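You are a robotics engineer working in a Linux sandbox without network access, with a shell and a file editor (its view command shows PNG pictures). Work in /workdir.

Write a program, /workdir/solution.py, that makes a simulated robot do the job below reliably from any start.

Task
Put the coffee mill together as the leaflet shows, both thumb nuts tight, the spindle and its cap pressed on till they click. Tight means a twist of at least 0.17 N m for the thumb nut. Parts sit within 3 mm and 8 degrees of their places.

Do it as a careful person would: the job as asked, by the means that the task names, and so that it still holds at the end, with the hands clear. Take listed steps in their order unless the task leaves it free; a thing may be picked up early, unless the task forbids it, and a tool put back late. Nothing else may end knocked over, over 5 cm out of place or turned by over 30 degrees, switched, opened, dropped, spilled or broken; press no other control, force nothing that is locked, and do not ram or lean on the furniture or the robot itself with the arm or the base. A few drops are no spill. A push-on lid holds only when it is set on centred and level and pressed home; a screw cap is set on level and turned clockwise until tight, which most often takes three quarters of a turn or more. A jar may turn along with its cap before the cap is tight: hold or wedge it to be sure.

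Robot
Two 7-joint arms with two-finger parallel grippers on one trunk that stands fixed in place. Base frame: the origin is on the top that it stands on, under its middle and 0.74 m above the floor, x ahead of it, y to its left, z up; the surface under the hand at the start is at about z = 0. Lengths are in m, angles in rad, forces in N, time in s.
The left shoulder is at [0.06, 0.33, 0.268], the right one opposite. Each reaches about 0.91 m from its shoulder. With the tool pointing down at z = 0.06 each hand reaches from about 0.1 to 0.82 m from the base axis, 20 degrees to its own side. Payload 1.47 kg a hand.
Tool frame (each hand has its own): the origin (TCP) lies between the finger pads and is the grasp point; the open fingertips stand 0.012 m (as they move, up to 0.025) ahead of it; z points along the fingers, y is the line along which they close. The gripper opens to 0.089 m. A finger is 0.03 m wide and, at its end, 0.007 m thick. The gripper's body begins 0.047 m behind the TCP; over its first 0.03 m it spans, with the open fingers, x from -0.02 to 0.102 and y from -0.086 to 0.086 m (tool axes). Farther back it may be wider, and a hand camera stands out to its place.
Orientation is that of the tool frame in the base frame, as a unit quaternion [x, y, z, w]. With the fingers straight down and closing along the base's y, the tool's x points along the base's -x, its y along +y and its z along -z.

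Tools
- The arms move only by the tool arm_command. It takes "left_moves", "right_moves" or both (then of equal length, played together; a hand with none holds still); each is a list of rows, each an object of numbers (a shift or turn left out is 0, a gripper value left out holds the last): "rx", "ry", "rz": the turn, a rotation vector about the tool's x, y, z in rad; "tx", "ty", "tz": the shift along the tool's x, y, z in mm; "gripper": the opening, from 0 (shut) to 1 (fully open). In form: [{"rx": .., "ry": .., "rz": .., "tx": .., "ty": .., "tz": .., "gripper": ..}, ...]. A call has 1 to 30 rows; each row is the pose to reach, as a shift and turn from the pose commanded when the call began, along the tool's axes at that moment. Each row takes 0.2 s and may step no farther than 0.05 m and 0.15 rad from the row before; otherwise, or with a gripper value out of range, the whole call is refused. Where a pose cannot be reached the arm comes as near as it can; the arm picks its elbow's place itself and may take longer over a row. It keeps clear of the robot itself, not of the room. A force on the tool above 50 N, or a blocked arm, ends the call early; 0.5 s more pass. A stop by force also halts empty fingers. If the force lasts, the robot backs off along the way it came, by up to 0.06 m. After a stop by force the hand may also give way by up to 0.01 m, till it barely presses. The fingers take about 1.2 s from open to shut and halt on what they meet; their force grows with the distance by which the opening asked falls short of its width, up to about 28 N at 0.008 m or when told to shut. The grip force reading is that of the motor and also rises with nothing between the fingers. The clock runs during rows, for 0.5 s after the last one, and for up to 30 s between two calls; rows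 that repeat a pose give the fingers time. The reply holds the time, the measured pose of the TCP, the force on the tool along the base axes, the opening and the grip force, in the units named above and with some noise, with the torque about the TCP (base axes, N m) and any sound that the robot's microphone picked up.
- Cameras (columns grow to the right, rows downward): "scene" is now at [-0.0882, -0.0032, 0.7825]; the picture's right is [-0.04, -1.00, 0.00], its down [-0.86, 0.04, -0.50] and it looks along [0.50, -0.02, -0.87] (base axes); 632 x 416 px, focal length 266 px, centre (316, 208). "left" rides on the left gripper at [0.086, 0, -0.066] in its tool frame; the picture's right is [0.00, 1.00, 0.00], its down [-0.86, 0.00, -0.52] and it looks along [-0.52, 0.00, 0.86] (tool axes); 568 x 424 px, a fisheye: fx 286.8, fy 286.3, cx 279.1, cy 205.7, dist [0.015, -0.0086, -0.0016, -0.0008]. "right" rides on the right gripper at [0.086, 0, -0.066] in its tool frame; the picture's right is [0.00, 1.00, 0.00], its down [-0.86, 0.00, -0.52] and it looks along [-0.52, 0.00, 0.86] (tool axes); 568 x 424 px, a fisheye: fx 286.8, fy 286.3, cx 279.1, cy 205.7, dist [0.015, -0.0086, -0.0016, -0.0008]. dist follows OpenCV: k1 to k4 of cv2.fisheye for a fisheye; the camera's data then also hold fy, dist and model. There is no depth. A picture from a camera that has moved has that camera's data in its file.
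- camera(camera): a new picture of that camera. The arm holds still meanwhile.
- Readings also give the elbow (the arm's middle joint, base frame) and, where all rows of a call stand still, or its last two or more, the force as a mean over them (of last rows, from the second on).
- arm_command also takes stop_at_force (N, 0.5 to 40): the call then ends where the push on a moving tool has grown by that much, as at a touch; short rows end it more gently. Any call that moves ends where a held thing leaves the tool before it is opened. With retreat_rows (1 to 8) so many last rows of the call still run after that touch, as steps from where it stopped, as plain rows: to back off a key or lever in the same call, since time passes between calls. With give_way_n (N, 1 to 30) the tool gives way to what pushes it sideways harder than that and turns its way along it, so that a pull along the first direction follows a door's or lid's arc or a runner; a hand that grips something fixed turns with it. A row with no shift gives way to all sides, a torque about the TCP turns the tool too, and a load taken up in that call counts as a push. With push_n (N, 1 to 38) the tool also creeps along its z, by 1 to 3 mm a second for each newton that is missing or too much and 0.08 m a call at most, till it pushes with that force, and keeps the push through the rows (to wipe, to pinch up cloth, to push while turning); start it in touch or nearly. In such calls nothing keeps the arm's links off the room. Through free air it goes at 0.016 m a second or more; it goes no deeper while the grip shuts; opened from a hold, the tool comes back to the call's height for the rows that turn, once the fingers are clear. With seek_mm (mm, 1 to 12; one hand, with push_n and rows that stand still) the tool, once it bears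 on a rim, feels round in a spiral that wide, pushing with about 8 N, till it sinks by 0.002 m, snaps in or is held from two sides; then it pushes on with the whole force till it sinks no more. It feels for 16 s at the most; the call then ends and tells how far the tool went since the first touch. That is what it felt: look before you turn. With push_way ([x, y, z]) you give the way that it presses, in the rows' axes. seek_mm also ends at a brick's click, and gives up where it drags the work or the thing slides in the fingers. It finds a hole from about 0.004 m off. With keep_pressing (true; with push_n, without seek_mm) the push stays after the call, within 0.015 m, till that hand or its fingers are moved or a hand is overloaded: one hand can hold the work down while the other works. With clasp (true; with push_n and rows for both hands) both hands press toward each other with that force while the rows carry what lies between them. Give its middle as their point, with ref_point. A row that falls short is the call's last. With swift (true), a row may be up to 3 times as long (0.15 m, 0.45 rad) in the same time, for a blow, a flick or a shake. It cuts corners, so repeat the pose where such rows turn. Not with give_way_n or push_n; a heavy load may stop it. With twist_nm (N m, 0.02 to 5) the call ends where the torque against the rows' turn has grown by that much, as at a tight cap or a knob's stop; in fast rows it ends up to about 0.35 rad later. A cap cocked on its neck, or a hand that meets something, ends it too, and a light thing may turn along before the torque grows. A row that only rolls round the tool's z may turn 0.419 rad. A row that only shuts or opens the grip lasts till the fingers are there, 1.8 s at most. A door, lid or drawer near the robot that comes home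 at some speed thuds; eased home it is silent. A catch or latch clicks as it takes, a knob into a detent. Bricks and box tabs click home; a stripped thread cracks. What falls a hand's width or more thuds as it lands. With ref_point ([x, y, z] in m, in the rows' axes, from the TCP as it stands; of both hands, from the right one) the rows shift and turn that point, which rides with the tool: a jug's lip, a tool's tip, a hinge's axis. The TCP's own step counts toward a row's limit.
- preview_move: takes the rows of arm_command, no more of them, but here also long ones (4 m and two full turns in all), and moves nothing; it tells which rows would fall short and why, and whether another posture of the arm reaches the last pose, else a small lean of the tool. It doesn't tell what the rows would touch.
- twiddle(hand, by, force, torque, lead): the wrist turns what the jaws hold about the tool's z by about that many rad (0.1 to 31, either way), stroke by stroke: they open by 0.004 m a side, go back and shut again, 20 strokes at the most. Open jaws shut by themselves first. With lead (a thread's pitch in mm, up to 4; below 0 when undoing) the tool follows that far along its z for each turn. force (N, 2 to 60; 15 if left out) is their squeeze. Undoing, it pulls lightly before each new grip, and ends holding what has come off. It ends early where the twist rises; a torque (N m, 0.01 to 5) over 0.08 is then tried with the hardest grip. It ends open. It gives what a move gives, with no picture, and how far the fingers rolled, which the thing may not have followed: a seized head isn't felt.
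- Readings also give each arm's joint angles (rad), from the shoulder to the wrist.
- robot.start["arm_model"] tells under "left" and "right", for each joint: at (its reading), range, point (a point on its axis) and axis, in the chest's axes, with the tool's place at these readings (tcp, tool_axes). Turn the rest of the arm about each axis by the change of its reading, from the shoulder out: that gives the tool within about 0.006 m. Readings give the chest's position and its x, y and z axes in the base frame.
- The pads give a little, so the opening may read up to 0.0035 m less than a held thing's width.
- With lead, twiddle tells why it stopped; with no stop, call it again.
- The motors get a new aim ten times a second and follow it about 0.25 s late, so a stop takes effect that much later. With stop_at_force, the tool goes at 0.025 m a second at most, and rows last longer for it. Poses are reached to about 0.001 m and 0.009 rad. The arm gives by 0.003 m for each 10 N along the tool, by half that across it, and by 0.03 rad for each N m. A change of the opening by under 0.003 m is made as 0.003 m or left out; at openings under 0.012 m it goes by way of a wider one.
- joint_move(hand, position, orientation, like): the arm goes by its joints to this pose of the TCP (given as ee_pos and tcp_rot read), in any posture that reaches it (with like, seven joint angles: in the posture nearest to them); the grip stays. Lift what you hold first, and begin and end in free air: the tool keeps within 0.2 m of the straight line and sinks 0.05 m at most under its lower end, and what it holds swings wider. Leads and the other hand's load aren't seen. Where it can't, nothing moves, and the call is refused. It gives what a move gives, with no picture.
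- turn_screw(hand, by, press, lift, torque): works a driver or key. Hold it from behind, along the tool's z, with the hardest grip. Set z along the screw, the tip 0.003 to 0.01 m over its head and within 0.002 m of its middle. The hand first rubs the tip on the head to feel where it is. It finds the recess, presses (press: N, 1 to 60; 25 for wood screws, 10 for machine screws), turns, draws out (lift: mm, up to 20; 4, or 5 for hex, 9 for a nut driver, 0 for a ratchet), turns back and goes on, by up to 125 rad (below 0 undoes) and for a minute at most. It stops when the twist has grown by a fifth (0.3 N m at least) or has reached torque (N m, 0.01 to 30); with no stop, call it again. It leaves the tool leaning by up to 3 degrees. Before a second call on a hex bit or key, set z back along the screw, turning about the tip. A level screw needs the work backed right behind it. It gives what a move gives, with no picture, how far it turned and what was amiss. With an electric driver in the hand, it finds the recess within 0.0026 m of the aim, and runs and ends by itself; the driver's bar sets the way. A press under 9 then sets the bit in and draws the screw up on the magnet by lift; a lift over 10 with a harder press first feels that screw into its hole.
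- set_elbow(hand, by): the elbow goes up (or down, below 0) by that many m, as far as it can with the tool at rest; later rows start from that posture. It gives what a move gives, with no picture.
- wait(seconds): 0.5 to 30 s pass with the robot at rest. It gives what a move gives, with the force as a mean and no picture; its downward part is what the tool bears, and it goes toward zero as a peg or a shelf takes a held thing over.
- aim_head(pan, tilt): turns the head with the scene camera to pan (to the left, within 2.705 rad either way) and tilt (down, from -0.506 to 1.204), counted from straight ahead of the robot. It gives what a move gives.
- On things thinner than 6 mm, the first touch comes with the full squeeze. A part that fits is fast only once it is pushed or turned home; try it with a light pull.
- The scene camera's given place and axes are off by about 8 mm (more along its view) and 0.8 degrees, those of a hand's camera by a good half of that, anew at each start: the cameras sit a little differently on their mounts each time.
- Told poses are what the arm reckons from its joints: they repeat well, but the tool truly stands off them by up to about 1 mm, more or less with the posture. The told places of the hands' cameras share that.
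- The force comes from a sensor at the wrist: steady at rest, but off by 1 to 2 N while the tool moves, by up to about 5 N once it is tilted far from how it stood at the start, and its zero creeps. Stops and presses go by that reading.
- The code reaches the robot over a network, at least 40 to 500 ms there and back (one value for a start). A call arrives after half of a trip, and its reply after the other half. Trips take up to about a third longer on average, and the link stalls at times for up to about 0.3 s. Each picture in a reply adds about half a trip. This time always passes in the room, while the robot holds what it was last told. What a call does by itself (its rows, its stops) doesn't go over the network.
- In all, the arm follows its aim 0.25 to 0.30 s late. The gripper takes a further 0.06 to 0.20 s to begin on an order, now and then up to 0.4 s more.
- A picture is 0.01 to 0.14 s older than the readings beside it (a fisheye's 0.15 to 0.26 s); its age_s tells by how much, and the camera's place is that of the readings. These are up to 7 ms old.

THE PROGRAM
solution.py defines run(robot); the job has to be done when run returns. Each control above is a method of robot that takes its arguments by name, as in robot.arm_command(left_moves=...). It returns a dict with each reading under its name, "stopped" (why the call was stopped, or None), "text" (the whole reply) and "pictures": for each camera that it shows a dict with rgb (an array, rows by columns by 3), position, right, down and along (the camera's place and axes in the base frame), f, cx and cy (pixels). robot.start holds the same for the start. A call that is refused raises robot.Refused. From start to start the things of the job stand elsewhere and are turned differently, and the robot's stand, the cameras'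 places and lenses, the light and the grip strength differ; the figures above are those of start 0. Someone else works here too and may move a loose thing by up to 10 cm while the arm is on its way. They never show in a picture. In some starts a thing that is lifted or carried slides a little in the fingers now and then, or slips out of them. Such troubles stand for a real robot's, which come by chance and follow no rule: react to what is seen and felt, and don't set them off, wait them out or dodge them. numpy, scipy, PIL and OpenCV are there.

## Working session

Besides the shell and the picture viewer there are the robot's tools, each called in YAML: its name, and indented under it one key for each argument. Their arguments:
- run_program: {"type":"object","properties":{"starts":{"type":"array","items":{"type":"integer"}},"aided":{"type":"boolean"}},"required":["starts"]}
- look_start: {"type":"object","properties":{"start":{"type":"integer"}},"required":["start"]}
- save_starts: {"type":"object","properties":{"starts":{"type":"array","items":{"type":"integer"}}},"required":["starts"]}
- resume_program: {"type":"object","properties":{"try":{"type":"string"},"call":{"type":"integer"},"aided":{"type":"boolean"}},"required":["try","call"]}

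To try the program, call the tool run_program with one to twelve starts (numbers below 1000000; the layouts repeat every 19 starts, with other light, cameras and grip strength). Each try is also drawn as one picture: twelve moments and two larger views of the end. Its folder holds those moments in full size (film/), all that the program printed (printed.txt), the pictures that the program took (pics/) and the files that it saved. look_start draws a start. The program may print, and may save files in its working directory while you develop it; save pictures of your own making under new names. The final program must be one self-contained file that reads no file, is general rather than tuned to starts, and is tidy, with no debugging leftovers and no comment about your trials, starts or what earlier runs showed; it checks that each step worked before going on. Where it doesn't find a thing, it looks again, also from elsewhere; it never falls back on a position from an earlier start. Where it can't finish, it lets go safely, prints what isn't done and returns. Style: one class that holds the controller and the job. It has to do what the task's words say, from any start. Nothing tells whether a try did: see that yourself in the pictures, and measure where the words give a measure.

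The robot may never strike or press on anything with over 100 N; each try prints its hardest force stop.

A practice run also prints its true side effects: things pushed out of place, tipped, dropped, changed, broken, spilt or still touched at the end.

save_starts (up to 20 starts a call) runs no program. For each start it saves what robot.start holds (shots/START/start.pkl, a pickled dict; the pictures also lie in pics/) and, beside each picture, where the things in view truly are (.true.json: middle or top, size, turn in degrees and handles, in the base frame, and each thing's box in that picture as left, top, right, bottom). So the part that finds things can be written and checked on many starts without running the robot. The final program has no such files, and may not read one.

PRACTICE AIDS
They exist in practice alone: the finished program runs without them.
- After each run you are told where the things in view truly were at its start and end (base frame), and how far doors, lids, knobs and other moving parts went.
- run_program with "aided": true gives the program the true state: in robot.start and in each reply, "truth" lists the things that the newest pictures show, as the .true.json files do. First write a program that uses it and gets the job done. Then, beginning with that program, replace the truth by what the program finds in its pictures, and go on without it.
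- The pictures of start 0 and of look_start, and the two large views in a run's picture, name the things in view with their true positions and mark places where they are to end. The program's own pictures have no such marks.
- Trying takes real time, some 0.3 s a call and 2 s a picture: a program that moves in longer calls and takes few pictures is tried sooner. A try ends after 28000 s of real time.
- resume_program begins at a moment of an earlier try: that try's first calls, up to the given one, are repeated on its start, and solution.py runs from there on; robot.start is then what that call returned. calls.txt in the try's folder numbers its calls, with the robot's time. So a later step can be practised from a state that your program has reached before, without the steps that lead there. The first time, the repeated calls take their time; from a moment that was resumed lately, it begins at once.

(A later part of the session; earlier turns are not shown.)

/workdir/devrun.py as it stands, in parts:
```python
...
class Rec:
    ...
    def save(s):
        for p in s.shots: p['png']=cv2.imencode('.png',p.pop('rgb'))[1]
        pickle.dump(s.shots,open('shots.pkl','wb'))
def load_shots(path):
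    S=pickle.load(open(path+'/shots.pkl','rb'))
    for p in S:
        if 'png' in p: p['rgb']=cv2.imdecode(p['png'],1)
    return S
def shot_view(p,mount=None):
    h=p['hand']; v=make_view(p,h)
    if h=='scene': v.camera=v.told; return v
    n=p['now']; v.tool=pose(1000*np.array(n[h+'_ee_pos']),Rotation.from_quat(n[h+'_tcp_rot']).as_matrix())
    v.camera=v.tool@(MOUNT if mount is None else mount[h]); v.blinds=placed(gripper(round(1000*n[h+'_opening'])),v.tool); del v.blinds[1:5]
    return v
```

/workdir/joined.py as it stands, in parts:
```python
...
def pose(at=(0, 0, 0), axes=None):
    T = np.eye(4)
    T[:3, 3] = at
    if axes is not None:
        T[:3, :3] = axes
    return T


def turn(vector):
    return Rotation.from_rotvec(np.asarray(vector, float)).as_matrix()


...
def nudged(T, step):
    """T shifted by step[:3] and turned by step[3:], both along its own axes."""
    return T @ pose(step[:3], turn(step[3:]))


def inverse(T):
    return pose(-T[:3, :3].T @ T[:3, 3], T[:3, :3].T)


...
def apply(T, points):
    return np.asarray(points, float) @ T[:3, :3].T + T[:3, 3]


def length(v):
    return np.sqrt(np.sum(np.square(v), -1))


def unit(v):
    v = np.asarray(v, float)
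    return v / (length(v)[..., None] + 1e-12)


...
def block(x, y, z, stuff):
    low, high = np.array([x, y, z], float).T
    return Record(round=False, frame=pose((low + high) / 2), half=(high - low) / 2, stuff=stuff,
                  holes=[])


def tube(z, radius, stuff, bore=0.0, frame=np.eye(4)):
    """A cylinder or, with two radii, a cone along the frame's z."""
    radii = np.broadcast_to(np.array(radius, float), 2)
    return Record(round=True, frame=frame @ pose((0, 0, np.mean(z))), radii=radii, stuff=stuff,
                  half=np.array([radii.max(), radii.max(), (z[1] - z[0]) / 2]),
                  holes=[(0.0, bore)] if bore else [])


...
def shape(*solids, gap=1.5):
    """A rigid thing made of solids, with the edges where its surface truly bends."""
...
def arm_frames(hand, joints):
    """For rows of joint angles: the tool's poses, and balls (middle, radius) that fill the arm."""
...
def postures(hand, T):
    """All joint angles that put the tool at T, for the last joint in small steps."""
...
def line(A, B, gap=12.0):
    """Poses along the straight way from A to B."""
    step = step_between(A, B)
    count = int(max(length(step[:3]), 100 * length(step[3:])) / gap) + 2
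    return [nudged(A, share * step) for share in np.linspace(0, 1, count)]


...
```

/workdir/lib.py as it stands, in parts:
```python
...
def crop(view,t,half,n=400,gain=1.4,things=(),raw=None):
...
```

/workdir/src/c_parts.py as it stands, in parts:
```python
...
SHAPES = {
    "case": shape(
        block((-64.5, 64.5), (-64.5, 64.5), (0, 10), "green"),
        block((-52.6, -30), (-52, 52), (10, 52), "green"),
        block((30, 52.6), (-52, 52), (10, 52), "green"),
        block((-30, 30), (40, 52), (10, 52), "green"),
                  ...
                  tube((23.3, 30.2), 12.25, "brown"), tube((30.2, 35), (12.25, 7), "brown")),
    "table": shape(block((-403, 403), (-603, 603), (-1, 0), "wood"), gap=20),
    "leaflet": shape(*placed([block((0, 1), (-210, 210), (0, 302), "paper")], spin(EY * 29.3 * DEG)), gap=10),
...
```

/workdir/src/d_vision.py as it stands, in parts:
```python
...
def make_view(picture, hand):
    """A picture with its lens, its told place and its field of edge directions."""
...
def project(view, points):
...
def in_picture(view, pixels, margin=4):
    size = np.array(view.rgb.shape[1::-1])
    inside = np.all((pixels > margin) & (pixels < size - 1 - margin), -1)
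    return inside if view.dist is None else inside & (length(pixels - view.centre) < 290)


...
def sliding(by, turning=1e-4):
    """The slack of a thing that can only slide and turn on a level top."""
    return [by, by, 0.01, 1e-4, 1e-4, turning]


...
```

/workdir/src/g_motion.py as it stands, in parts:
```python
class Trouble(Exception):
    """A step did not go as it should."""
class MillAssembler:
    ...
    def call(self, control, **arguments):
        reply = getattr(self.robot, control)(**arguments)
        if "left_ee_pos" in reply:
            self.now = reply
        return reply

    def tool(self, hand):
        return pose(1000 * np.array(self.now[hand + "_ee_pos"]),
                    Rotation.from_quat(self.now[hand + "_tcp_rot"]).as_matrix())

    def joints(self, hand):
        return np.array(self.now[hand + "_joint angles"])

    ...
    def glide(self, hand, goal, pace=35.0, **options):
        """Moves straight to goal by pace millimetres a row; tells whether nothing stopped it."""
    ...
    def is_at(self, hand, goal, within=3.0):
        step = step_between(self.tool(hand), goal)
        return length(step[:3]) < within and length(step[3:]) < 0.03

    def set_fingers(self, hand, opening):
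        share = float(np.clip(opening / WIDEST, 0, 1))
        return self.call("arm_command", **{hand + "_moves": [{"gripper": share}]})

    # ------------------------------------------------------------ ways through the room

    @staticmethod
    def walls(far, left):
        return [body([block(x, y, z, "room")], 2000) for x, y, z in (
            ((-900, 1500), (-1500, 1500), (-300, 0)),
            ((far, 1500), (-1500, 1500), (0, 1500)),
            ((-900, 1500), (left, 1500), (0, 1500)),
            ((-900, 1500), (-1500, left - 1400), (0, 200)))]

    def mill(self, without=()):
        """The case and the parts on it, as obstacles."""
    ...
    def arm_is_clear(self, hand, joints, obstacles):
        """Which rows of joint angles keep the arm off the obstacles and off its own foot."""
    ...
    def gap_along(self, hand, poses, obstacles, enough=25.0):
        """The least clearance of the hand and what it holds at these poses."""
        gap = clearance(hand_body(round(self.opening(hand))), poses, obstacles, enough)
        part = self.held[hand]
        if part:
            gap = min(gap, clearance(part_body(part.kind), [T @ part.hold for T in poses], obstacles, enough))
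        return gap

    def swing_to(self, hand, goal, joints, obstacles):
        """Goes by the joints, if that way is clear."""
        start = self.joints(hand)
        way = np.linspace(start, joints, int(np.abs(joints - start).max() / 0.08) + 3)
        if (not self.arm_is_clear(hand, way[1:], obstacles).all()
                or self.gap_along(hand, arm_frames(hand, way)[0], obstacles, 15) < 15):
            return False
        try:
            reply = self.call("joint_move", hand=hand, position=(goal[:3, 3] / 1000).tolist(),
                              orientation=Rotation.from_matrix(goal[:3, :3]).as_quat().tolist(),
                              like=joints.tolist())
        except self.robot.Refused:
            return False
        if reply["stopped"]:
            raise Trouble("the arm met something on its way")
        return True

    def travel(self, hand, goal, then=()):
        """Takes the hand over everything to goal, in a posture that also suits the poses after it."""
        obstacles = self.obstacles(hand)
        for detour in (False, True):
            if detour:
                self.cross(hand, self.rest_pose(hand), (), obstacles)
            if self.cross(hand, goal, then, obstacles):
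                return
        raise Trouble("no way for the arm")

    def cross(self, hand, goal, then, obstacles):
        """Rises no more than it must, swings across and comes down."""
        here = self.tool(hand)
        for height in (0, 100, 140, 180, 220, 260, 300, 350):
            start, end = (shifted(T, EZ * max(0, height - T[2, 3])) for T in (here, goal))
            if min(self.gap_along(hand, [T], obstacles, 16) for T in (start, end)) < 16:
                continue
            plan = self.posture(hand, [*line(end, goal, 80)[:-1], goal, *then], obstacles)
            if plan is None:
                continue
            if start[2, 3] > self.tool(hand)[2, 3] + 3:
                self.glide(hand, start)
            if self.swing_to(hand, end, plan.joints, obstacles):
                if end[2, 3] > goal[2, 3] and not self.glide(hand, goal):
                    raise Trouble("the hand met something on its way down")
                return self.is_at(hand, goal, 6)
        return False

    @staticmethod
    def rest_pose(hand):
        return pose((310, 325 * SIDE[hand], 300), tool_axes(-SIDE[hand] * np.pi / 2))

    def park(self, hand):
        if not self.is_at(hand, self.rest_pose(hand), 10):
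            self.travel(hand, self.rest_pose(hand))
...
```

View /workdir/v/a.png

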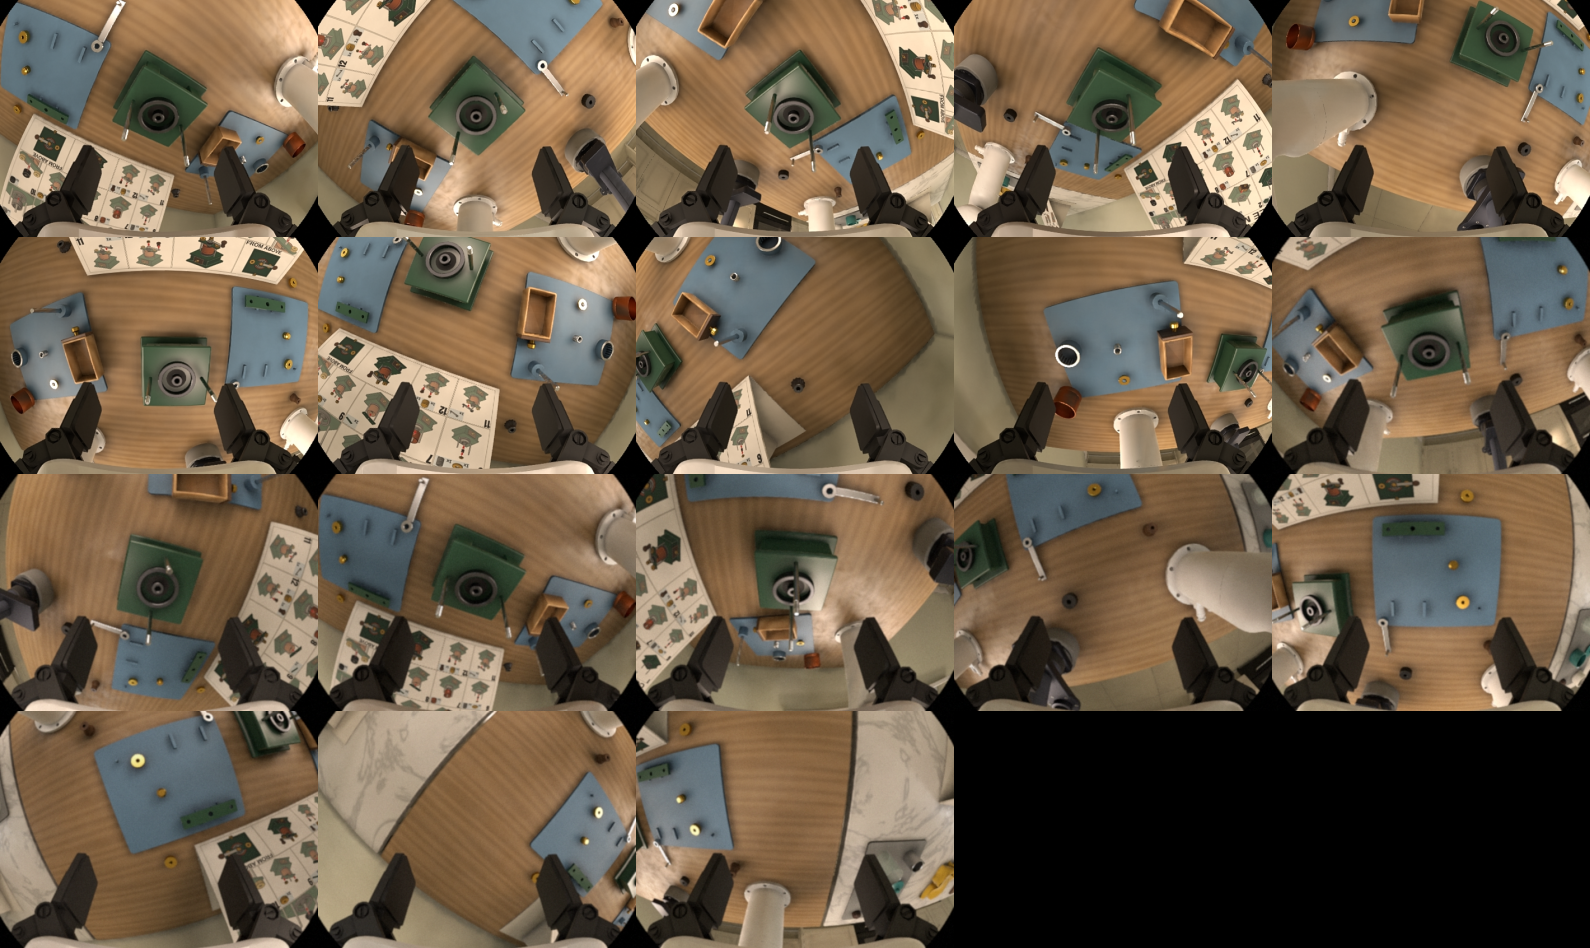

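```bash
cd /workdir && python3 - <<'E'
p='/workdir/src/g_motion.py'; s=open(p).read()
a=s.index('    def swing_to('); b=s.index('    def travel(')
s=s[:a]+'''    def swing_is_clear(self, hand, start, end, obstacles):
        way = np.linspace(start, end, int(np.abs(end - start).max() / 0.08) + 3)
        return (self.arm_is_clear(hand, way[1:], obstacles).all()
                and self.gap_along(hand, arm_frames(hand, way)[0], obstacles, 15) >= 15)

    def swing_to(self, hand, goal, joints):
        try:
            reply = self.call("joint_move", hand=hand, position=(goal[:3, 3] / 1000).tolist(),
                              orientation=Rotation.from_matrix(goal[:3, :3]).as_quat().tolist(),
                              like=joints.tolist())
        except self.robot.Refused:
            return False
        if reply["stopped"]:
            raise Trouble("the arm met something on its way")
        return True

'''+s[b:]
a=s.index('            if start[2, 3] > self.tool(hand)[2, 3] + 3:'); b=s.index('    @staticmethod\n    def rest_pose')
s=s[:a]+'''            if start[2, 3] > self.tool(hand)[2, 3] + 3:
                risen = np.r_[postures(hand, start), [self.joints(hand) + 1]]
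                risen = risen[np.argmin(length(risen - self.joints(hand)))]
                if not self.swing_is_clear(hand, risen, plan.joints, obstacles):
                    continue
                self.glide(hand, start)
            if (self.swing_is_clear(hand, self.joints(hand), plan.joints, obstacles)
                    and self.swing_to(hand, end, plan.joints)):
                if end[2, 3] > goal[2, 3] and not self.glide(hand, goal):
                    raise Trouble("the hand met something on its way down")
                return self.is_at(hand, goal, 6)
        return False

'''+s[b:]
open(p,'w').write(s)
E
```

```text
(no output)
```

run_program:
  starts: [0,21,22,23,24,25]
  aided: true

```text
start 0: the program ran to its end; ended at 34 s after 20 calls; force stops 0; side effects: none; picture: runs/011_start0/film.png
truly, at the start (base frame, m): coffee mill case middle [0.284, -0.033, 0.072], turned -100.0 degrees; grounds box middle [0.286, 0.11, 0.027], turned -116.0 degrees; cone burr middle [0.441, 0.22, 0.02], turned 150.0 degrees; ring burr middle [0.452, 0.311, 0.02], turned 108.0 degrees; burr spring middle [0.394, 0.229, 0.019], turned -29.0 degrees; thrust washer middle [0.31, 0.2, 0.018], turned -90.0 degrees; copper hopper middle [0.18, 0.239, 0.025], turned -135.0 degrees; bridge bar middle [0.46, -0.25, 0.02], turned -90.0 degrees; grind collar middle [0.461, -0.463, 0.009], turned 127.0 degrees; crank arm middle [0.47, -0.373, 0.021], turned 89.0 degrees; crank grip middle [0.224, -0.293, 0.018], turned 90.0 degrees; mill spindle middle [0.46, 0.115, 0.063], turned -90.0 degrees; thumb nut middle [0.632, -0.347, 0.007], turned 39.0 degrees; thumb nut middle [0.35, -0.366, 0.015], turned 177.0 degrees; spindle cap middle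 [0.358, -0.281, 0.016], turned -89.0 degrees; blue crank board middle [0.38, -0.295, 0.01], turned -90.0 degrees
truly, at the end (base frame, m): coffee mill case middle [0.284, -0.033, 0.072], turned -100.0 degrees; grounds box middle [0.286, 0.11, 0.027], turned -116.0 degrees; cone burr middle [0.441, 0.22, 0.02], turned 150.0 degrees; ring burr middle [0.452, 0.311, 0.02], turned 108.0 degrees; burr spring middle [0.394, 0.229, 0.019], turned -29.0 degrees; thrust washer middle [0.31, 0.2, 0.018], turned -90.0 degrees; copper hopper middle [0.18, 0.239, 0.025], turned -135.0 degrees; bridge bar middle [0.46, -0.25, 0.02], turned -90.0 degrees; grind collar middle [0.461, -0.463, 0.009], turned 127.0 degrees; crank arm middle [0.47, -0.373, 0.021], turned 89.0 degrees; crank grip middle [0.224, -0.293, 0.018], turned 90.0 degrees; mill spindle middle [0.46, 0.115, 0.063], turned -90.0 degrees; thumb nut middle [0.632, -0.347, 0.007], turned 39.0 degrees; thumb nut middle [0.35, -0.366, 0.015], turned 177.0 degrees; spindle cap middle [0.358, -0.281, 0.016], turned -89.0 degrees; blue crank board middle [0.38, -0.295, 0.01], turned -90.0 degrees
[331.4  -61.48] [519.34 -54.8 ]
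Traceback (most recent call last):
  File "solution.py", line 16, in run
    m.look_at(h,(x,y*s,0),320,hd*DEG*s,12*DEG)
    ~~~~~~~~~^^^^^^^^^^^^^^^^^^^^^^^^^^^^^^^^^
  File "/workdir/joined.py", line 810, in look_at
    self.travel(hand, self.vantage(hand, target, distance, heading, slant, apart, subject))
    ~~~~~~~~~~~^^^^^^^^^^^^^^^^^^^^^^^^^^^^^^^^^^^^^^^^^^^^^^^^^^^^^^^^^^^^^^^^^^^^^^^^^^^^
  File "/workdir/joined.py", line 725, in travel
    raise Trouble("no way for the arm")
lib.Trouble: no way for the arm
cpu 1.5856206080000002

start 21: the program ran to its end; ended at 37 s after 24 calls; force stops 0; side effects: none; picture: runs/011_start21/film.png
truly, at the start (base frame, m): coffee mill case middle [0.295, -0.052, 0.072], turned -69.0 degrees; grounds box middle [0.132, 0.072, 0.019], turned 21.0 degrees; cone burr middle [0.544, 0.219, 0.012], turned 83.0 degrees; ring burr middle [0.474, 0.382, 0.012], turned 140.0 degrees; burr spring middle [0.357, 0.185, 0.019], turned -180.0 degrees; thrust washer middle [0.31, 0.2, 0.018], turned -90.0 degrees; copper hopper middle [0.458, 0.023, 0.025], turned -103.0 degrees; bridge bar middle [0.46, -0.25, 0.02], turned -90.0 degrees; grind collar middle [0.534, -0.463, 0.009], turned -119.0 degrees; crank arm middle [0.322, -0.297, 0.026], turned 86.0 degrees; crank grip middle [0.481, -0.49, 0.018], turned 51.0 degrees; mill spindle middle [0.46, 0.115, 0.063], turned -90.0 degrees; thumb nut middle [0.343, -0.483, 0.007], turned -110.0 degrees; thumb nut middle [0.445, -0.338, 0.015], turned 95.0 degrees; spindle cap middle [0.39, -0.295, 0.016], turned -90.0 degrees; blue crank board middle [0.38, -0.295, 0.01], turned -90.0 degrees
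truly, at the end (base frame, m): coffee mill case middle [0.295, -0.052, 0.072], turned -69.0 degrees; grounds box middle [0.132, 0.072, 0.019], turned 21.0 degrees; cone burr middle [0.544, 0.219, 0.012], turned 83.0 degrees; ring burr middle [0.474, 0.382, 0.012], turned 140.0 degrees; burr spring middle [0.357, 0.185, 0.019], turned -180.0 degrees; thrust washer middle [0.31, 0.2, 0.018], turned -90.0 degrees; copper hopper middle [0.458, 0.023, 0.025], turned -103.0 degrees; bridge bar middle [0.46, -0.25, 0.02], turned -90.0 degrees; grind collar middle [0.534, -0.463, 0.009], turned -119.0 degrees; crank arm middle [0.322, -0.297, 0.026], turned 86.0 degrees; crank grip middle [0.481, -0.49, 0.018], turned 51.0 degrees; mill spindle middle [0.46, 0.115, 0.063], turned -90.0 degrees; thumb nut middle [0.343, -0.483, 0.007], turned -110.0 degrees; thumb nut middle [0.445, -0.338, 0.015], turned 95.0 degrees; spindle cap middle [0.39, -0.295, 0.016], turned -90.0 degrees; blue crank board middle [0.38, -0.295, 0.01], turned -90.0 degrees
[324.62 -62.42] [523.17 -47.28]
Traceback (most recent call last):
  File "solution.py", line 16, in run
    m.look_at(h,(x,y*s,0),320,hd*DEG*s,12*DEG)
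    ~~~~~~~~~^^^^^^^^^^^^^^^^^^^^^^^^^^^^^^^^^
  File "/workdir/joined.py", line 810, in look_at
    self.travel(hand, self.vantage(hand, target, distance, heading, slant, apart, subject))
    ~~~~~~~~~~~^^^^^^^^^^^^^^^^^^^^^^^^^^^^^^^^^^^^^^^^^^^^^^^^^^^^^^^^^^^^^^^^^^^^^^^^^^^^
  File "/workdir/joined.py", line 725, in travel
    raise Trouble("no way for the arm")
lib.Trouble: no way for the arm
cpu 1.5667150630000002

start 22: the program ran to its end; ended at 109 s after 68 calls; force stops 0; side effects: none; picture: runs/011_start22/film.png
truly, at the start (base frame, m): coffee mill case middle [0.34, 0.014, 0.072], turned 88.0 degrees; grounds box middle [0.556, 0.381, 0.019], turned -58.0 degrees; cone burr middle [0.402, 0.112, 0.017], turned 95.0 degrees; ring burr middle [0.184, 0.129, 0.012], turned -95.0 degrees; burr spring middle [0.364, 0.217, 0.019], turned 134.0 degrees; thrust washer middle [0.31, 0.25, 0.018], turned -90.0 degrees; copper hopper middle [0.199, 0.271, 0.025], turned 43.0 degrees; bridge bar middle [0.46, -0.2, 0.02], turned -90.0 degrees; grind collar middle [0.388, -0.451, 0.009], turned -147.0 degrees; crank arm middle [0.361, -0.164, 0.021], turned -121.0 degrees; crank grip middle [0.186, -0.109, 0.018], turned -114.0 degrees; mill spindle middle [0.46, 0.165, 0.063], turned -90.0 degrees; thumb nut middle [0.365, -0.362, 0.015], turned 101.0 degrees; thumb nut middle [0.204, -0.232, 0.007], turned -86.0 degrees; spindle cap middle [0.358, -0.253, 0.016], turned 29.0 degrees; coffee mill leaflet middle [0.6, 0.0, 0.133], turned -90.0 degrees
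truly, at the end (base frame, m): coffee mill case middle [0.34, 0.014, 0.072], turned 88.0 degrees; grounds box middle [0.556, 0.381, 0.019], turned -58.0 degrees; cone burr middle [0.402, 0.112, 0.017], turned 95.0 degrees; ring burr middle [0.184, 0.129, 0.012], turned -95.0 degrees; burr spring middle [0.364, 0.217, 0.019], turned 134.0 degrees; thrust washer middle [0.31, 0.25, 0.018], turned -90.0 degrees; copper hopper middle [0.199, 0.271, 0.025], turned 43.0 degrees; bridge bar middle [0.46, -0.2, 0.02], turned -90.0 degrees; grind collar middle [0.388, -0.451, 0.009], turned -147.0 degrees; crank arm middle [0.361, -0.164, 0.021], turned -121.0 degrees; crank grip middle [0.186, -0.109, 0.018], turned -114.0 degrees; mill spindle middle [0.46, 0.165, 0.063], turned -90.0 degrees; thumb nut middle [0.365, -0.362, 0.015], turned 101.0 degrees; thumb nut middle [0.204, -0.232, 0.007], turned -86.0 degrees; spindle cap middle [0.358, -0.253, 0.016], turned 29.0 degrees; blue crank board middle [0.38, -0.245, 0.01], turned -90.0 degrees
[316.49  10.84] [508.2    7.18]
cpu 2.747861728

start 23: the program ran to its end; ended at 32 s after 20 calls; force stops 0; side effects: none; picture: runs/011_start23/film.png
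truly, at the start (base frame, m): coffee mill case middle [0.257, -0.063, 0.072], turned 177.0 degrees; grounds box middle [0.259, 0.122, 0.027], turned 58.0 degrees; cone burr middle [0.377, 0.144, 0.02], turned 95.0 degrees; ring burr middle [0.495, 0.219, 0.012], turned -179.0 degrees; burr spring middle [0.294, 0.209, 0.019], turned -96.0 degrees; thrust washer middle [0.26, 0.2, 0.018], turned -90.0 degrees; copper hopper middle [0.278, 0.385, 0.025], turned 134.0 degrees; bridge bar middle [0.41, -0.25, 0.02], turned -90.0 degrees; grind collar middle [0.303, -0.404, 0.017], turned 6.0 degrees; crank arm middle [0.292, -0.172, 0.021], turned -164.0 degrees; crank grip middle [0.184, -0.199, 0.018], turned -170.0 degrees; mill spindle middle [0.41, 0.115, 0.063], turned -90.0 degrees; thumb nut middle [0.509, -0.358, 0.007], turned 149.0 degrees; thumb nut middle [0.26, -0.34, 0.015], turned 23.0 degrees; spindle cap middle [0.323, -0.263, 0.016], turned 61.0 degrees; coffee mill leaflet middle [0.562, -0.038, 0.133], turned -92.0 degrees
truly, at the end (base frame, m): coffee mill case middle [0.257, -0.063, 0.072], turned 177.0 degrees; grounds box middle [0.259, 0.122, 0.027], turned 58.0 degrees; cone burr middle [0.377, 0.144, 0.02], turned 95.0 degrees; ring burr middle [0.495, 0.219, 0.012], turned -179.0 degrees; burr spring middle [0.294, 0.209, 0.019], turned -96.0 degrees; thrust washer middle [0.26, 0.2, 0.018], turned -90.0 degrees; copper hopper middle [0.278, 0.385, 0.025], turned 134.0 degrees; bridge bar middle [0.41, -0.25, 0.02], turned -90.0 degrees; grind collar middle [0.303, -0.404, 0.017], turned 6.0 degrees; crank arm middle [0.292, -0.172, 0.021], turned -164.0 degrees; crank grip middle [0.184, -0.199, 0.018], turned -170.0 degrees;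 mill spindle middle [0.41, 0.115, 0.063], turned -90.0 degrees; thumb nut middle [0.509, -0.358, 0.007], turned 149.0 degrees; thumb nut middle [0.26, -0.34, 0.015], turned 23.0 degrees; spindle cap middle [0.323, -0.263, 0.016], turned 61.0 degrees; blue crank board middle [0.33, -0.295, 0.01], turned -90.0 degrees
[264.59 -37.85] [428.51 -27.01]
Traceback (most recent call last):
  File "solution.py", line 16, in run
    m.look_at(h,(x,y*s,0),320,hd*DEG*s,12*DEG)
    ~~~~~~~~~^^^^^^^^^^^^^^^^^^^^^^^^^^^^^^^^^
  File "/workdir/joined.py", line 810, in look_at
    self.travel(hand, self.vantage(hand, target, distance, heading, slant, apart, subject))
    ~~~~~~~~~~~^^^^^^^^^^^^^^^^^^^^^^^^^^^^^^^^^^^^^^^^^^^^^^^^^^^^^^^^^^^^^^^^^^^^^^^^^^^^
  File "/workdir/joined.py", line 725, in travel
    raise Trouble("no way for the arm")
lib.Trouble: no way for the arm
cpu 1.8091155790000002

start 24: the program ran to its end; ended at 41 s after 29 calls; force stops 0; side effects: none; picture: runs/011_start24/film.png
truly, at the start (base frame, m): coffee mill case middle [0.343, -0.089, 0.072], turned -174.0 degrees; grounds box middle [0.245, 0.085, 0.026], turned -87.0 degrees; cone burr middle [0.43, 0.104, 0.02], turned 19.0 degrees; ring burr middle [0.526, 0.328, 0.012], turned 107.0 degrees; burr spring middle [0.379, 0.126, 0.019], turned -54.0 degrees; thrust washer middle [0.293, 0.142, 0.018], turned -90.0 degrees; copper hopper middle [0.288, 0.278, 0.031], turned 109.0 degrees; bridge bar middle [0.46, -0.3, 0.02], turned -90.0 degrees; grind collar middle [0.663, -0.422, 0.009], turned -175.0 degrees; crank arm middle [0.41, -0.235, 0.021], turned 97.0 degrees; crank grip middle [0.183, -0.395, 0.018], turned -80.0 degrees; mill spindle middle [0.443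, 0.056, 0.063], turned -90.0 degrees; thumb nut middle [0.197, -0.208, 0.007], turned -129.0 degrees; thumb nut middle [0.588, -0.371, 0.007], turned 70.0 degrees; spindle cap middle [0.336, -0.348, 0.016], turned -132.0 degrees; coffee mill leaflet middle [0.61, -0.093, 0.133], turned -89.0 degrees
truly, at the end (base frame, m): coffee mill case middle [0.343, -0.089, 0.072], turned -174.0 degrees; grounds box middle [0.245, 0.085, 0.026], turned -87.0 degrees; cone burr middle [0.43, 0.104, 0.02], turned 19.0 degrees; ring burr middle [0.526, 0.328, 0.012], turned 107.0 degrees; burr spring middle [0.379, 0.126, 0.019], turned -54.0 degrees; thrust washer middle [0.293, 0.142, 0.018], turned -90.0 degrees; copper hopper middle [0.288, 0.278, 0.031], turned 109.0 degrees; bridge bar middle [0.46, -0.3, 0.02], turned -90.0 degrees; grind collar middle [0.663, -0.422, 0.009], turned -175.0 degrees; crank arm middle [0.41, -0.235, 0.021], turned 97.0 degrees; crank grip middle [0.183, -0.395, 0.018], turned -80.0 degrees; mill spindle middle [0.443, 0.056, 0.063], turned -90.0 degrees; thumb nut middle [0.197, -0.208, 0.007], turned -129.0 degrees; thumb nut middle [0.588, -0.371, 0.007], turned 70.0 degrees; spindle cap middle [0.336, -0.348, 0.016], turned -132.0 degrees; blue crank board middle [0.38, -0.345, 0.01], turned -90.0 degrees
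[332.19 -78.57] [503.   -87.15]
Traceback (most recent call last):
  File "solution.py", line 16, in run
    m.look_at(h,(x,y*s,0),320,hd*DEG*s,12*DEG)
    ~~~~~~~~~^^^^^^^^^^^^^^^^^^^^^^^^^^^^^^^^^
  File "/workdir/joined.py", line 810, in look_at
    self.travel(hand, self.vantage(hand, target, distance, heading, slant, apart, subject))
    ~~~~~~~~~~~^^^^^^^^^^^^^^^^^^^^^^^^^^^^^^^^^^^^^^^^^^^^^^^^^^^^^^^^^^^^^^^^^^^^^^^^^^^^
  File "/workdir/joined.py", line 725, in travel
    raise Trouble("no way for the arm")
lib.Trouble: no way for the arm
cpu 1.803666172

start 25: the program ran to its end; ended at 114 s after 64 calls; force stops 0; side effects: none; picture: runs/011_start25/film.png
truly, at the start (base frame, m): coffee mill case middle [0.283, 0.023, 0.072], turned -83.0 degrees; grounds box middle [0.228, 0.184, 0.023], turned -104.0 degrees; cone burr middle [0.212, 0.262, 0.012], turned 163.0 degrees; ring burr middle [0.437, 0.477, 0.012], turned 177.0 degrees; burr spring middle [0.363, 0.292, 0.019], turned -169.0 degrees; thrust washer middle [0.31, 0.3, 0.018], turned -90.0 degrees; copper hopper middle [0.189, 0.456, 0.025], turned 170.0 degrees; bridge bar middle [0.46, -0.15, 0.02], turned -90.0 degrees; grind collar middle [0.189, -0.1, 0.009], turned 91.0 degrees; crank arm middle [0.242, -0.213, 0.013], turned 112.0 degrees; crank grip middle [0.33, -0.085, 0.026], turned 20.0 degrees; mill spindle middle [0.46, 0.215, 0.063], turned -90.0 degrees; thumb nut middle [0.481, -0.327, 0.011], turned -154.0 degrees; thumb nut middle [0.406, 0.108, 0.007], turned -5.0 degrees; spindle cap middle [0.376, -0.157, 0.016], turned 103.0 degrees; blue burr board middle [0.38, 0.295, 0.017], turned -90.0 degrees
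truly, at the end (base frame, m): coffee mill case middle [0.283, 0.023, 0.072], turned -83.0 degrees; grounds box middle [0.228, 0.184, 0.023], turned -104.0 degrees; cone burr middle [0.212, 0.262, 0.012], turned 163.0 degrees; ring burr middle [0.437, 0.477, 0.012], turned 177.0 degrees; burr spring middle [0.363, 0.292, 0.019], turned -169.0 degrees; thrust washer middle [0.31, 0.3, 0.018], turned -90.0 degrees; copper hopper middle [0.189, 0.456, 0.025], turned 170.0 degrees; bridge bar middle [0.46, -0.15, 0.02], turned -90.0 degrees; grind collar middle [0.189, -0.1, 0.009], turned 91.0 degrees; crank arm middle [0.242, -0.213, 0.013], turned 112.0 degrees; crank grip middle [0.33, -0.085, 0.026], turned 20.0 degrees; mill spindle middle [0.46, 0.215, 0.063], turned -90.0 degrees; thumb nut middle [0.481, -0.327, 0.011], turned -154.0 degrees; thumb nut middle [0.406, 0.108, 0.007], turned -5.0 degrees; spindle cap middle [0.376, -0.157, 0.016], turned 103.0 degrees; blue burr board middle [0.38, 0.295, 0.017], turned -90.0 degrees
[327.57  48.23] [522.92  86.85]
cpu 2.912195729
```

```bash
cd /workdir && cat > t_mast.py <<'E'
from devrun import *
S=load_shots('runs/010_start39')
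th=shape(tube((0,60),52,'r'),block((-35,70),(-25,25),(60,110),'r'),block((-35,10),(-20,20),(110,500),'r'),gap=6)
ims=[]
for k in (2,3,5,10,11,14):
    v=shot_view(S[k]); print(k,v.camera[:3,3]); ims.append(crop(v,(10,0,90),150,450,things=[(th,np.eye(4))]))
save('v/a.png',ims,3)
E
python3 t_mast.py
```

```text
2 [322.4   33.64 294.58]
3 [355.41 209.44 265.9 ]
5 [152.21 183.4  313.26]
10 [403.58  59.28 265.79]
11 [244.94 180.93 295.21]
14 [ 152.51 -182.72  313.09]
```

View /workdir/v/a.png

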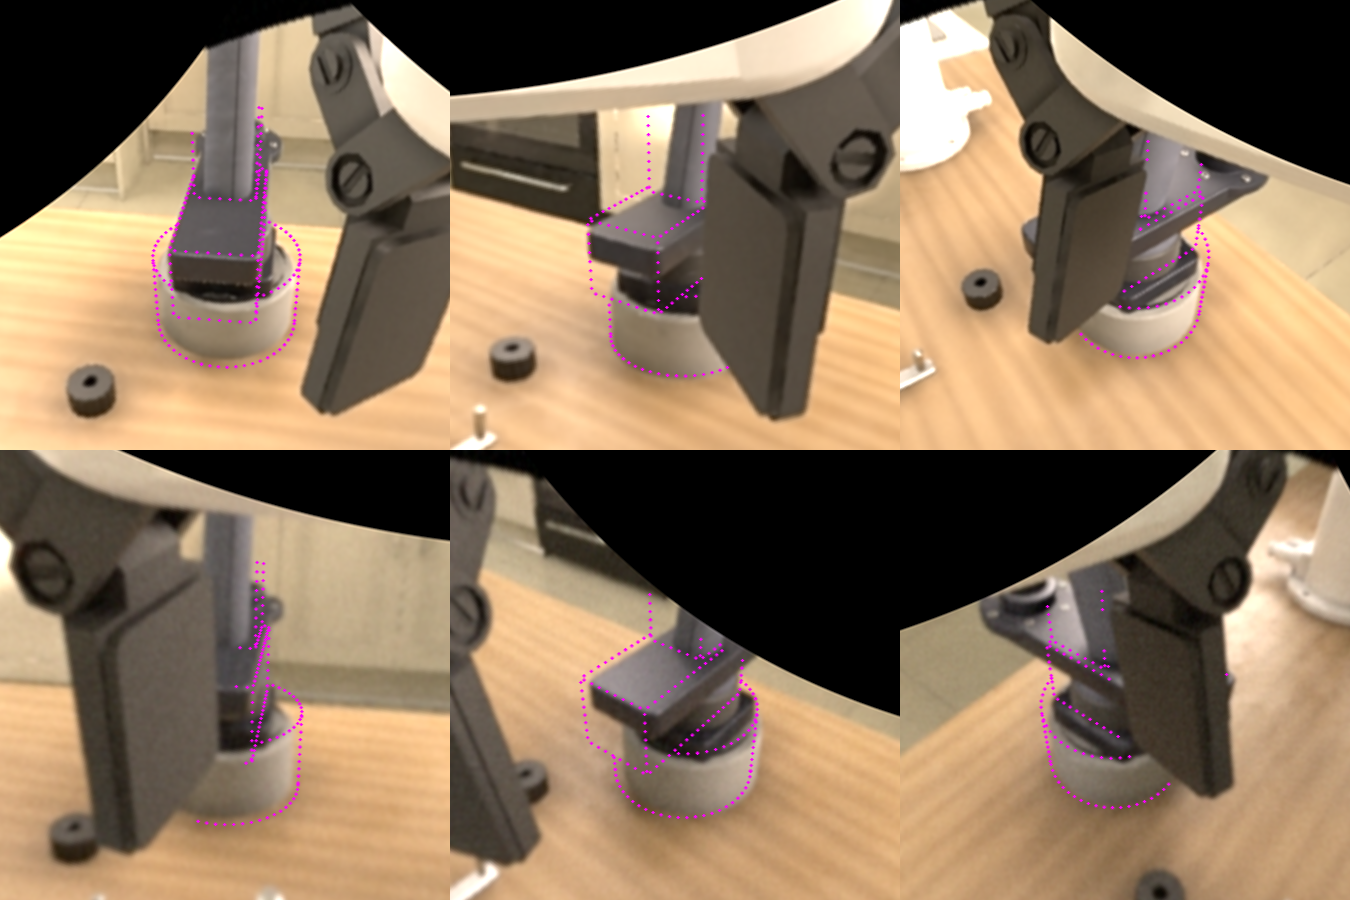

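```bash
cd /workdir && cat > t_wall.py <<'E'
from devrun import *
def V(s,c):
    d=pickle.load(open(f'shots/{s}/start.pkl','rb')); v=make_view(d['pictures'][c],c); v.camera=v.told; return v
def ray(v,u,w):
    p=(np.array([u,w])-v.centre)/v.focal; r=length(p)
    if v.dist is None: return unit(v.camera[:3,:3]@np.r_[p,1])
    a=r
    for _ in range(8): a=r/np.polyval([*v.dist[::-1],1],a*a)
    return v.camera[:3,:3]@np.r_[p/r*np.sin(a),np.cos(a)]
a,b=V(39,'left'),V(20,'left')
def yz(pa,pb):
    ra,rb=ray(a,*pa)[1:],ray(b,*pb)[1:]
    t=np.linalg.solve(np.c_[ra,-rb],b.camera[1:3,3]-a.camera[1:3,3]); return a.camera[1:3,3]+t[0]*ra
print('sill edge',yz((180,100),(373,6)),yz((218,320),(333,376)))
def at(v,u,w,k,val): r=ray(v,u,w); return v.camera[:3,3]+r*(val-v.camera[k,3])/r[k]
z=yz((180,100),(373,6))[1]
print('sill far',at(a,218,320,2,z),at(a,270,320,2,z),at(a,272,310,2,z),at(a,350,305,2,z),'back',at(a,385,100,2,z))
print('table edge',at(b,345,60,2,0),at(b,315,370,2,0), 'far', at(a,230,337,2,0))
E
python3 t_wall.py
```

```text
sill edge [657.71 220.34] [662.61 238.64]
sill far [269.41 655.98 220.34] [266.23 719.42 220.34] [246.36 722.19 220.34] [240.85 811.88 220.34] back [ 15.24 809.25 220.34]
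table edge [-12.11 697.09   0.  ] [655.37 713.43  -0.  ] far [655.34 597.06   0.  ]
```

```bash
cd /workdir && cat > t_board.py <<'E'
from devrun import *
def ortho(v,T,z,hx=135,hy=120,k=2.6):
    x=np.arange(-hx,hx,1/k); y=np.arange(hy,-hy,-1/k)
    P=np.stack(np.broadcast_arrays(x[None],y[:,None],z),-1)
    im=cv2.remap(v.rgb,project(v,apply(T,P)).astype(np.float32),None,cv2.INTER_CUBIC)
    im=np.ascontiguousarray(np.clip((im-np.median(im,(0,1)))*2.2+128,0,255).astype(np.uint8))
    for a in range(-120,121,20):
        cv2.line(im,(int((a+hx)*k),0),(int((a+hx)*k),8),(255,255,0)); cv2.putText(im,str(a),(int((a+hx)*k)-10,20),0,.35,(255,255,0))
        cv2.line(im,(0,int((hy-a)*k)),(8,int((hy-a)*k)),(255,255,0)); cv2.putText(im,str(a),(10,int((hy-a)*k)+4),0,.35,(255,255,0))
    return im
board=shape(block((-125,125),(-110,110),(0,8),'blue'),gap=6)
ims=[]
for run,c in (('011_start22',(380,-245)),('011_start25',(380,295)),('011_start25',(380,-195)),('010_start39',(292,384))):
    V=[shot_view(p) for p in load_shots('runs/'+run)[1:]]
    V.sort(key=lambda v:length(v.camera[:2,3]-c)+200*(length(project(v,np.r_[c,0.])-v.centre)>110)); v=V[0]
    T=pose((*c,0),turn(EZ*(-77 if run[:3]=='010' else -90)*DEG))
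    T=fit([v],board,T,sliding(10,.1),(8,4,2)).pose; print(T[:2,3],apply(inverse(T),v.camera[:3,3]))
    ims.append(ortho(v,T,14))
save('v/a.png',ims,2)
E
python3 t_board.py
```

```text
[ 378.35 -246.54] [-69.6  -41.34 313.18]
[384.78 299.25] [122.13 -46.67 312.87]
[ 380.3  -196.45] [-18.25 -43.41 312.79]
[293.49 378.  ] [  7.45 133.57 285.21]
```

View /workdir/v/a.png

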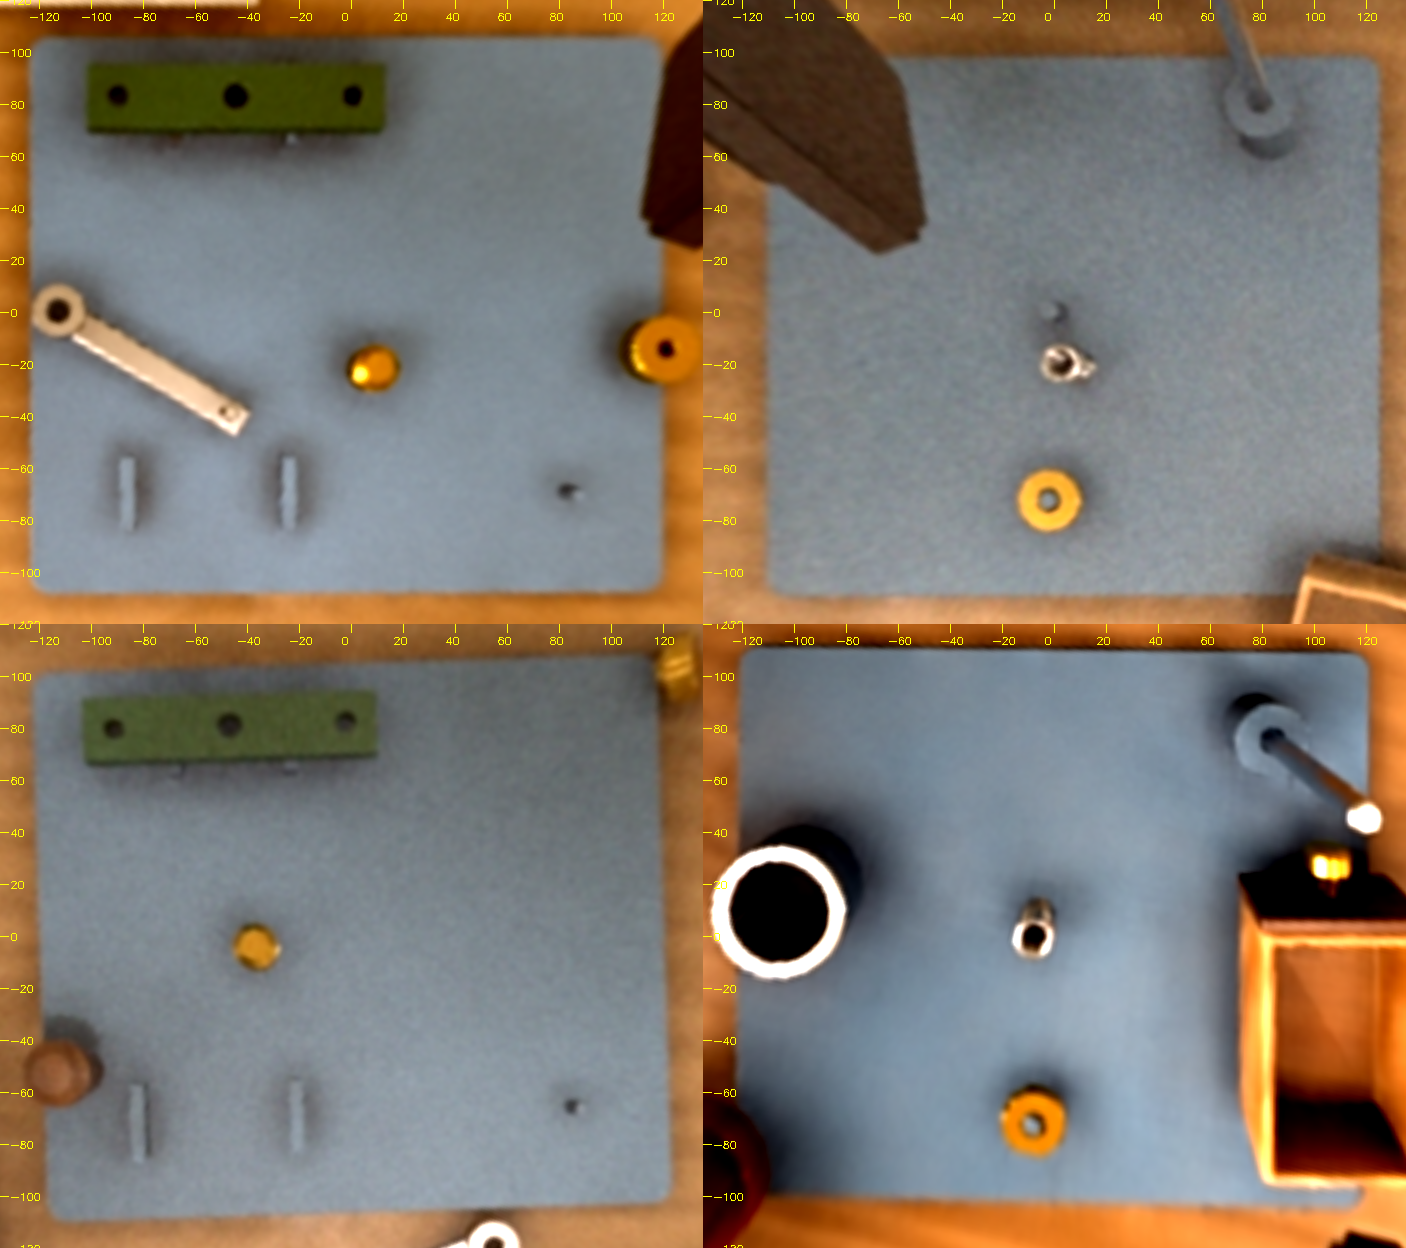

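```bash
cd /workdir && python3 - <<'E'
from devrun import *
L=pickle.load(open('layouts.pkl','rb'))
for k,l in L.items():
    for b in l:
        if 'board' in b['name']:
            T=pose(1000*np.array(b['centre']),turn(EZ*b['yaw']*DEG))
            names=('mill spindle','thrust washer','burr spring') if 'burr' in b['name'] else ('bridge bar','spindle cap')
            print(k,b['name'][5:10],b['size'],b['yaw'],[(np.round(apply(inverse(T),1000*np.array(t['centre']))[:2]).tolist(),round(t['foot_top_z'][0]*1000)) for n in names for t in l if t['name']==n])
import glob
S=pickle.load(open('runs/004_start0/shots.pkl','rb')); print(len(S), S[0].keys() if isinstance(S[0],dict) else type(S[0]))
E
sed -n 1,12p t_dims.py
```

```text
0 crank [0.25, 0.22, 0.02] -90.0 [([-45.0, 80.0], 16), ([-14.0, -22.0], 8)]
2 crank [0.25, 0.22, 0.02] -90.0 [([-45.0, 80.0], 16), ([0.0, 10.0], 8)]
3 crank [0.25, 0.22, 0.02] -90.0 [([-45.0, 80.0], 16), ([8.0, -22.0], 8)]
4 burr  [0.25, 0.22, 0.034] -90.0 [([80.0, 80.0], 8), ([-5.0, -70.0], 16), ([-14.0, -36.0], 8)]
6 crank [0.25, 0.22, 0.02] -90.0 [([-45.0, 80.0], 16), ([-38.0, -4.0], 8)]
6 burr  [0.25, 0.22, 0.034] -90.0 [([80.0, 80.0], 8), ([-5.0, -70.0], 16), ([3.0, -17.0], 8)]
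7 burr  [0.25, 0.22, 0.034] -96.0 [([80.0, 80.0], 8), ([-5.0, -70.0], 16), ([8.0, -4.0], 8)]
10 burr  [0.25, 0.22, 0.034] -90.0 [([80.0, 80.0], 8), ([-6.0, -70.0], 16), ([-27.0, 12.0], 8)]
11 burr  [0.25, 0.22, 0.034] -90.0 [([80.0, 80.0], 8), ([-5.0, -70.0], 16), ([-5.0, 5.0], 8)]
13 crank [0.25, 0.22, 0.02] -90.0 [([-45.0, 80.0], 16), ([50.0, 22.0], 8)]
13 burr  [0.25, 0.22, 0.034] -84.0 [([80.0, 79.0], 8), ([-5.0, -71.0], 16), ([21.0, 34.0], 8)]
14 crank [0.25, 0.22, 0.02] -90.0 [([-45.0, 80.0], 16), ([4.0, -34.0], 8)]
15 burr  [0.25, 0.22, 0.034] -90.0 [([80.0, 80.0], 8), ([-5.0, -70.0], 16), ([24.0, -7.0], 8)]
16 crank [0.25, 0.22, 0.02] -90.0 [([-45.0, 80.0], 16), ([39.0, -22.0], 8)]
17 burr  [0.25, 0.22, 0.034] -90.0 [([80.0, 80.0], 8), ([-5.0, -70.0], 16), ([15.0, -24.0], 8)]
17 crank [0.25, 0.22, 0.02] -90.0 [([-45.0, 80.0], 16), ([45.0, 18.0], 8)]
18 crank [0.25, 0.22, 0.02] -89.0 [([-45.0, 80.0], 16), ([-39.0, 3.0], 8)]
18 burr  [0.25, 0.22, 0.034] -90.0 [([80.0, 80.0], 8), ([-5.0, -70.0], 16), ([-23.0, -32.0], 8)]
46 dict_keys(['position', 'right', 'down', 'along', 'f', 'cx', 'cy', 'fy', 'dist', 'model', 'age_s', 'rgb', 'hand', 'tag', 'tool', 'opening', 'q', 'truth'])
from lib import *
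S=pickle.load(open('runs/004_start0/shots.pkl','rb'))
V=[make_view(s,s['hand']) for s in S]
for h in ('left','right'):
    M=np.array([step_between(pose(1000*s['tool'][0],s['tool'][1]),v.told) for s,v in zip(S,V) if v.hand==h])
    print(h,'mount',np.round(M.mean(0),4).tolist(),np.round(M.std(0),4).tolist())
for v in V: v.camera=v.told
T=pose((284,-33,0),turn(EZ*-100*DEG))
t0=time.time()
r=fit(V[:7],SHAPES['case'],T,[5,5,.1,1e-4,1e-4,.05],reach=(10,8,6,4,3,2),lens=[4,4,4,.01,.01,.01])
print(time.time()-t0,r.pose[:3,3],r.support,step_between(np.eye(4),r.error)*[1,1,1,57,57,57])
for v in V: v.camera=v.told@r.error
```

```bash
cd /workdir && python3 - <<'E'
p='src/c_parts.py'; s=open(p).read()
s=s.replace('''    "table":''','''    "burr board": shape(
        BOARD, tube((8, 34), 12, "blue", bore=4.6, frame=pose((80, 80, 0))),
        tube((8, 20), 3.4, "blue", frame=pose((-5, 5, 0))), tube((8, 24), 3.4, "blue", frame=pose((-5, -70, 0))),
        tube((8, 16), 7, "blue", frame=pose((-5, -70, 0))), gap=4),
    "crank board": shape(
        BOARD, *[block((x - 2.7, x + 2.7), (y - 15, y + 15), (8, top), "blue")
                 for x, y, top in ((-67, 80, 16), (-23, 80, 16), (-84, -70, 19), (-22, -70, 19))],
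        tube((8, 20), 2.4, "blue", frame=pose((85, -68, 0))), gap=4),
    "table":''').replace('KNOB =','BOARD = block((-125, 125), (-110, 110), (0, 8), "blue")\nKNOB =')
open(p,'w').write(s)
E
cat > t_b2.py <<'E'
from devrun import *
S=pickle.load(open('runs/004_start0/shots.pkl','rb'))
err={'right':nudged(np.eye(4),[.2,-5.25,2.2,.18*DEG,.12*DEG,.92*DEG]),'left':nudged(np.eye(4),[2,2,-1.6,-.1*DEG,0,-.4*DEG])}
V=[]
for s in S:
    v=make_view(s,s['hand']); v.camera=v.told@err[s['hand']]; V.append(v)
ims=[]
for kind,c,pts in (('burr board',(380,195),[(-5,-70,14),(-5,5,14),(80,80,20)]),('crank board',(380,-295),[(-53,-70,14),(85,-68,14),(-45,80,14)])):
    T=pose((*c,0),turn(-EZ*np.pi/2))
    for p in pts:
        P=apply(T,p)
        ok=[v for v in V if in_picture(v,project(v,P),40)and project(v,P)[1]<260]
        ok.sort(key=lambda v:length(v.camera[:3,3]-P)*(1.2+unit(v.camera[:3,3]-P)[2])**2)
        h=45 if p[0] in(-53,-45) else 25
        ims+=[crop(ok[0],P,h,300,1.8),crop(ok[0],P,h,300,1.8,things=[(SHAPES[kind],T)])]
save('v/a.png',ims,4)
E
python3 t_b2.py
```

```text
(no output)
```

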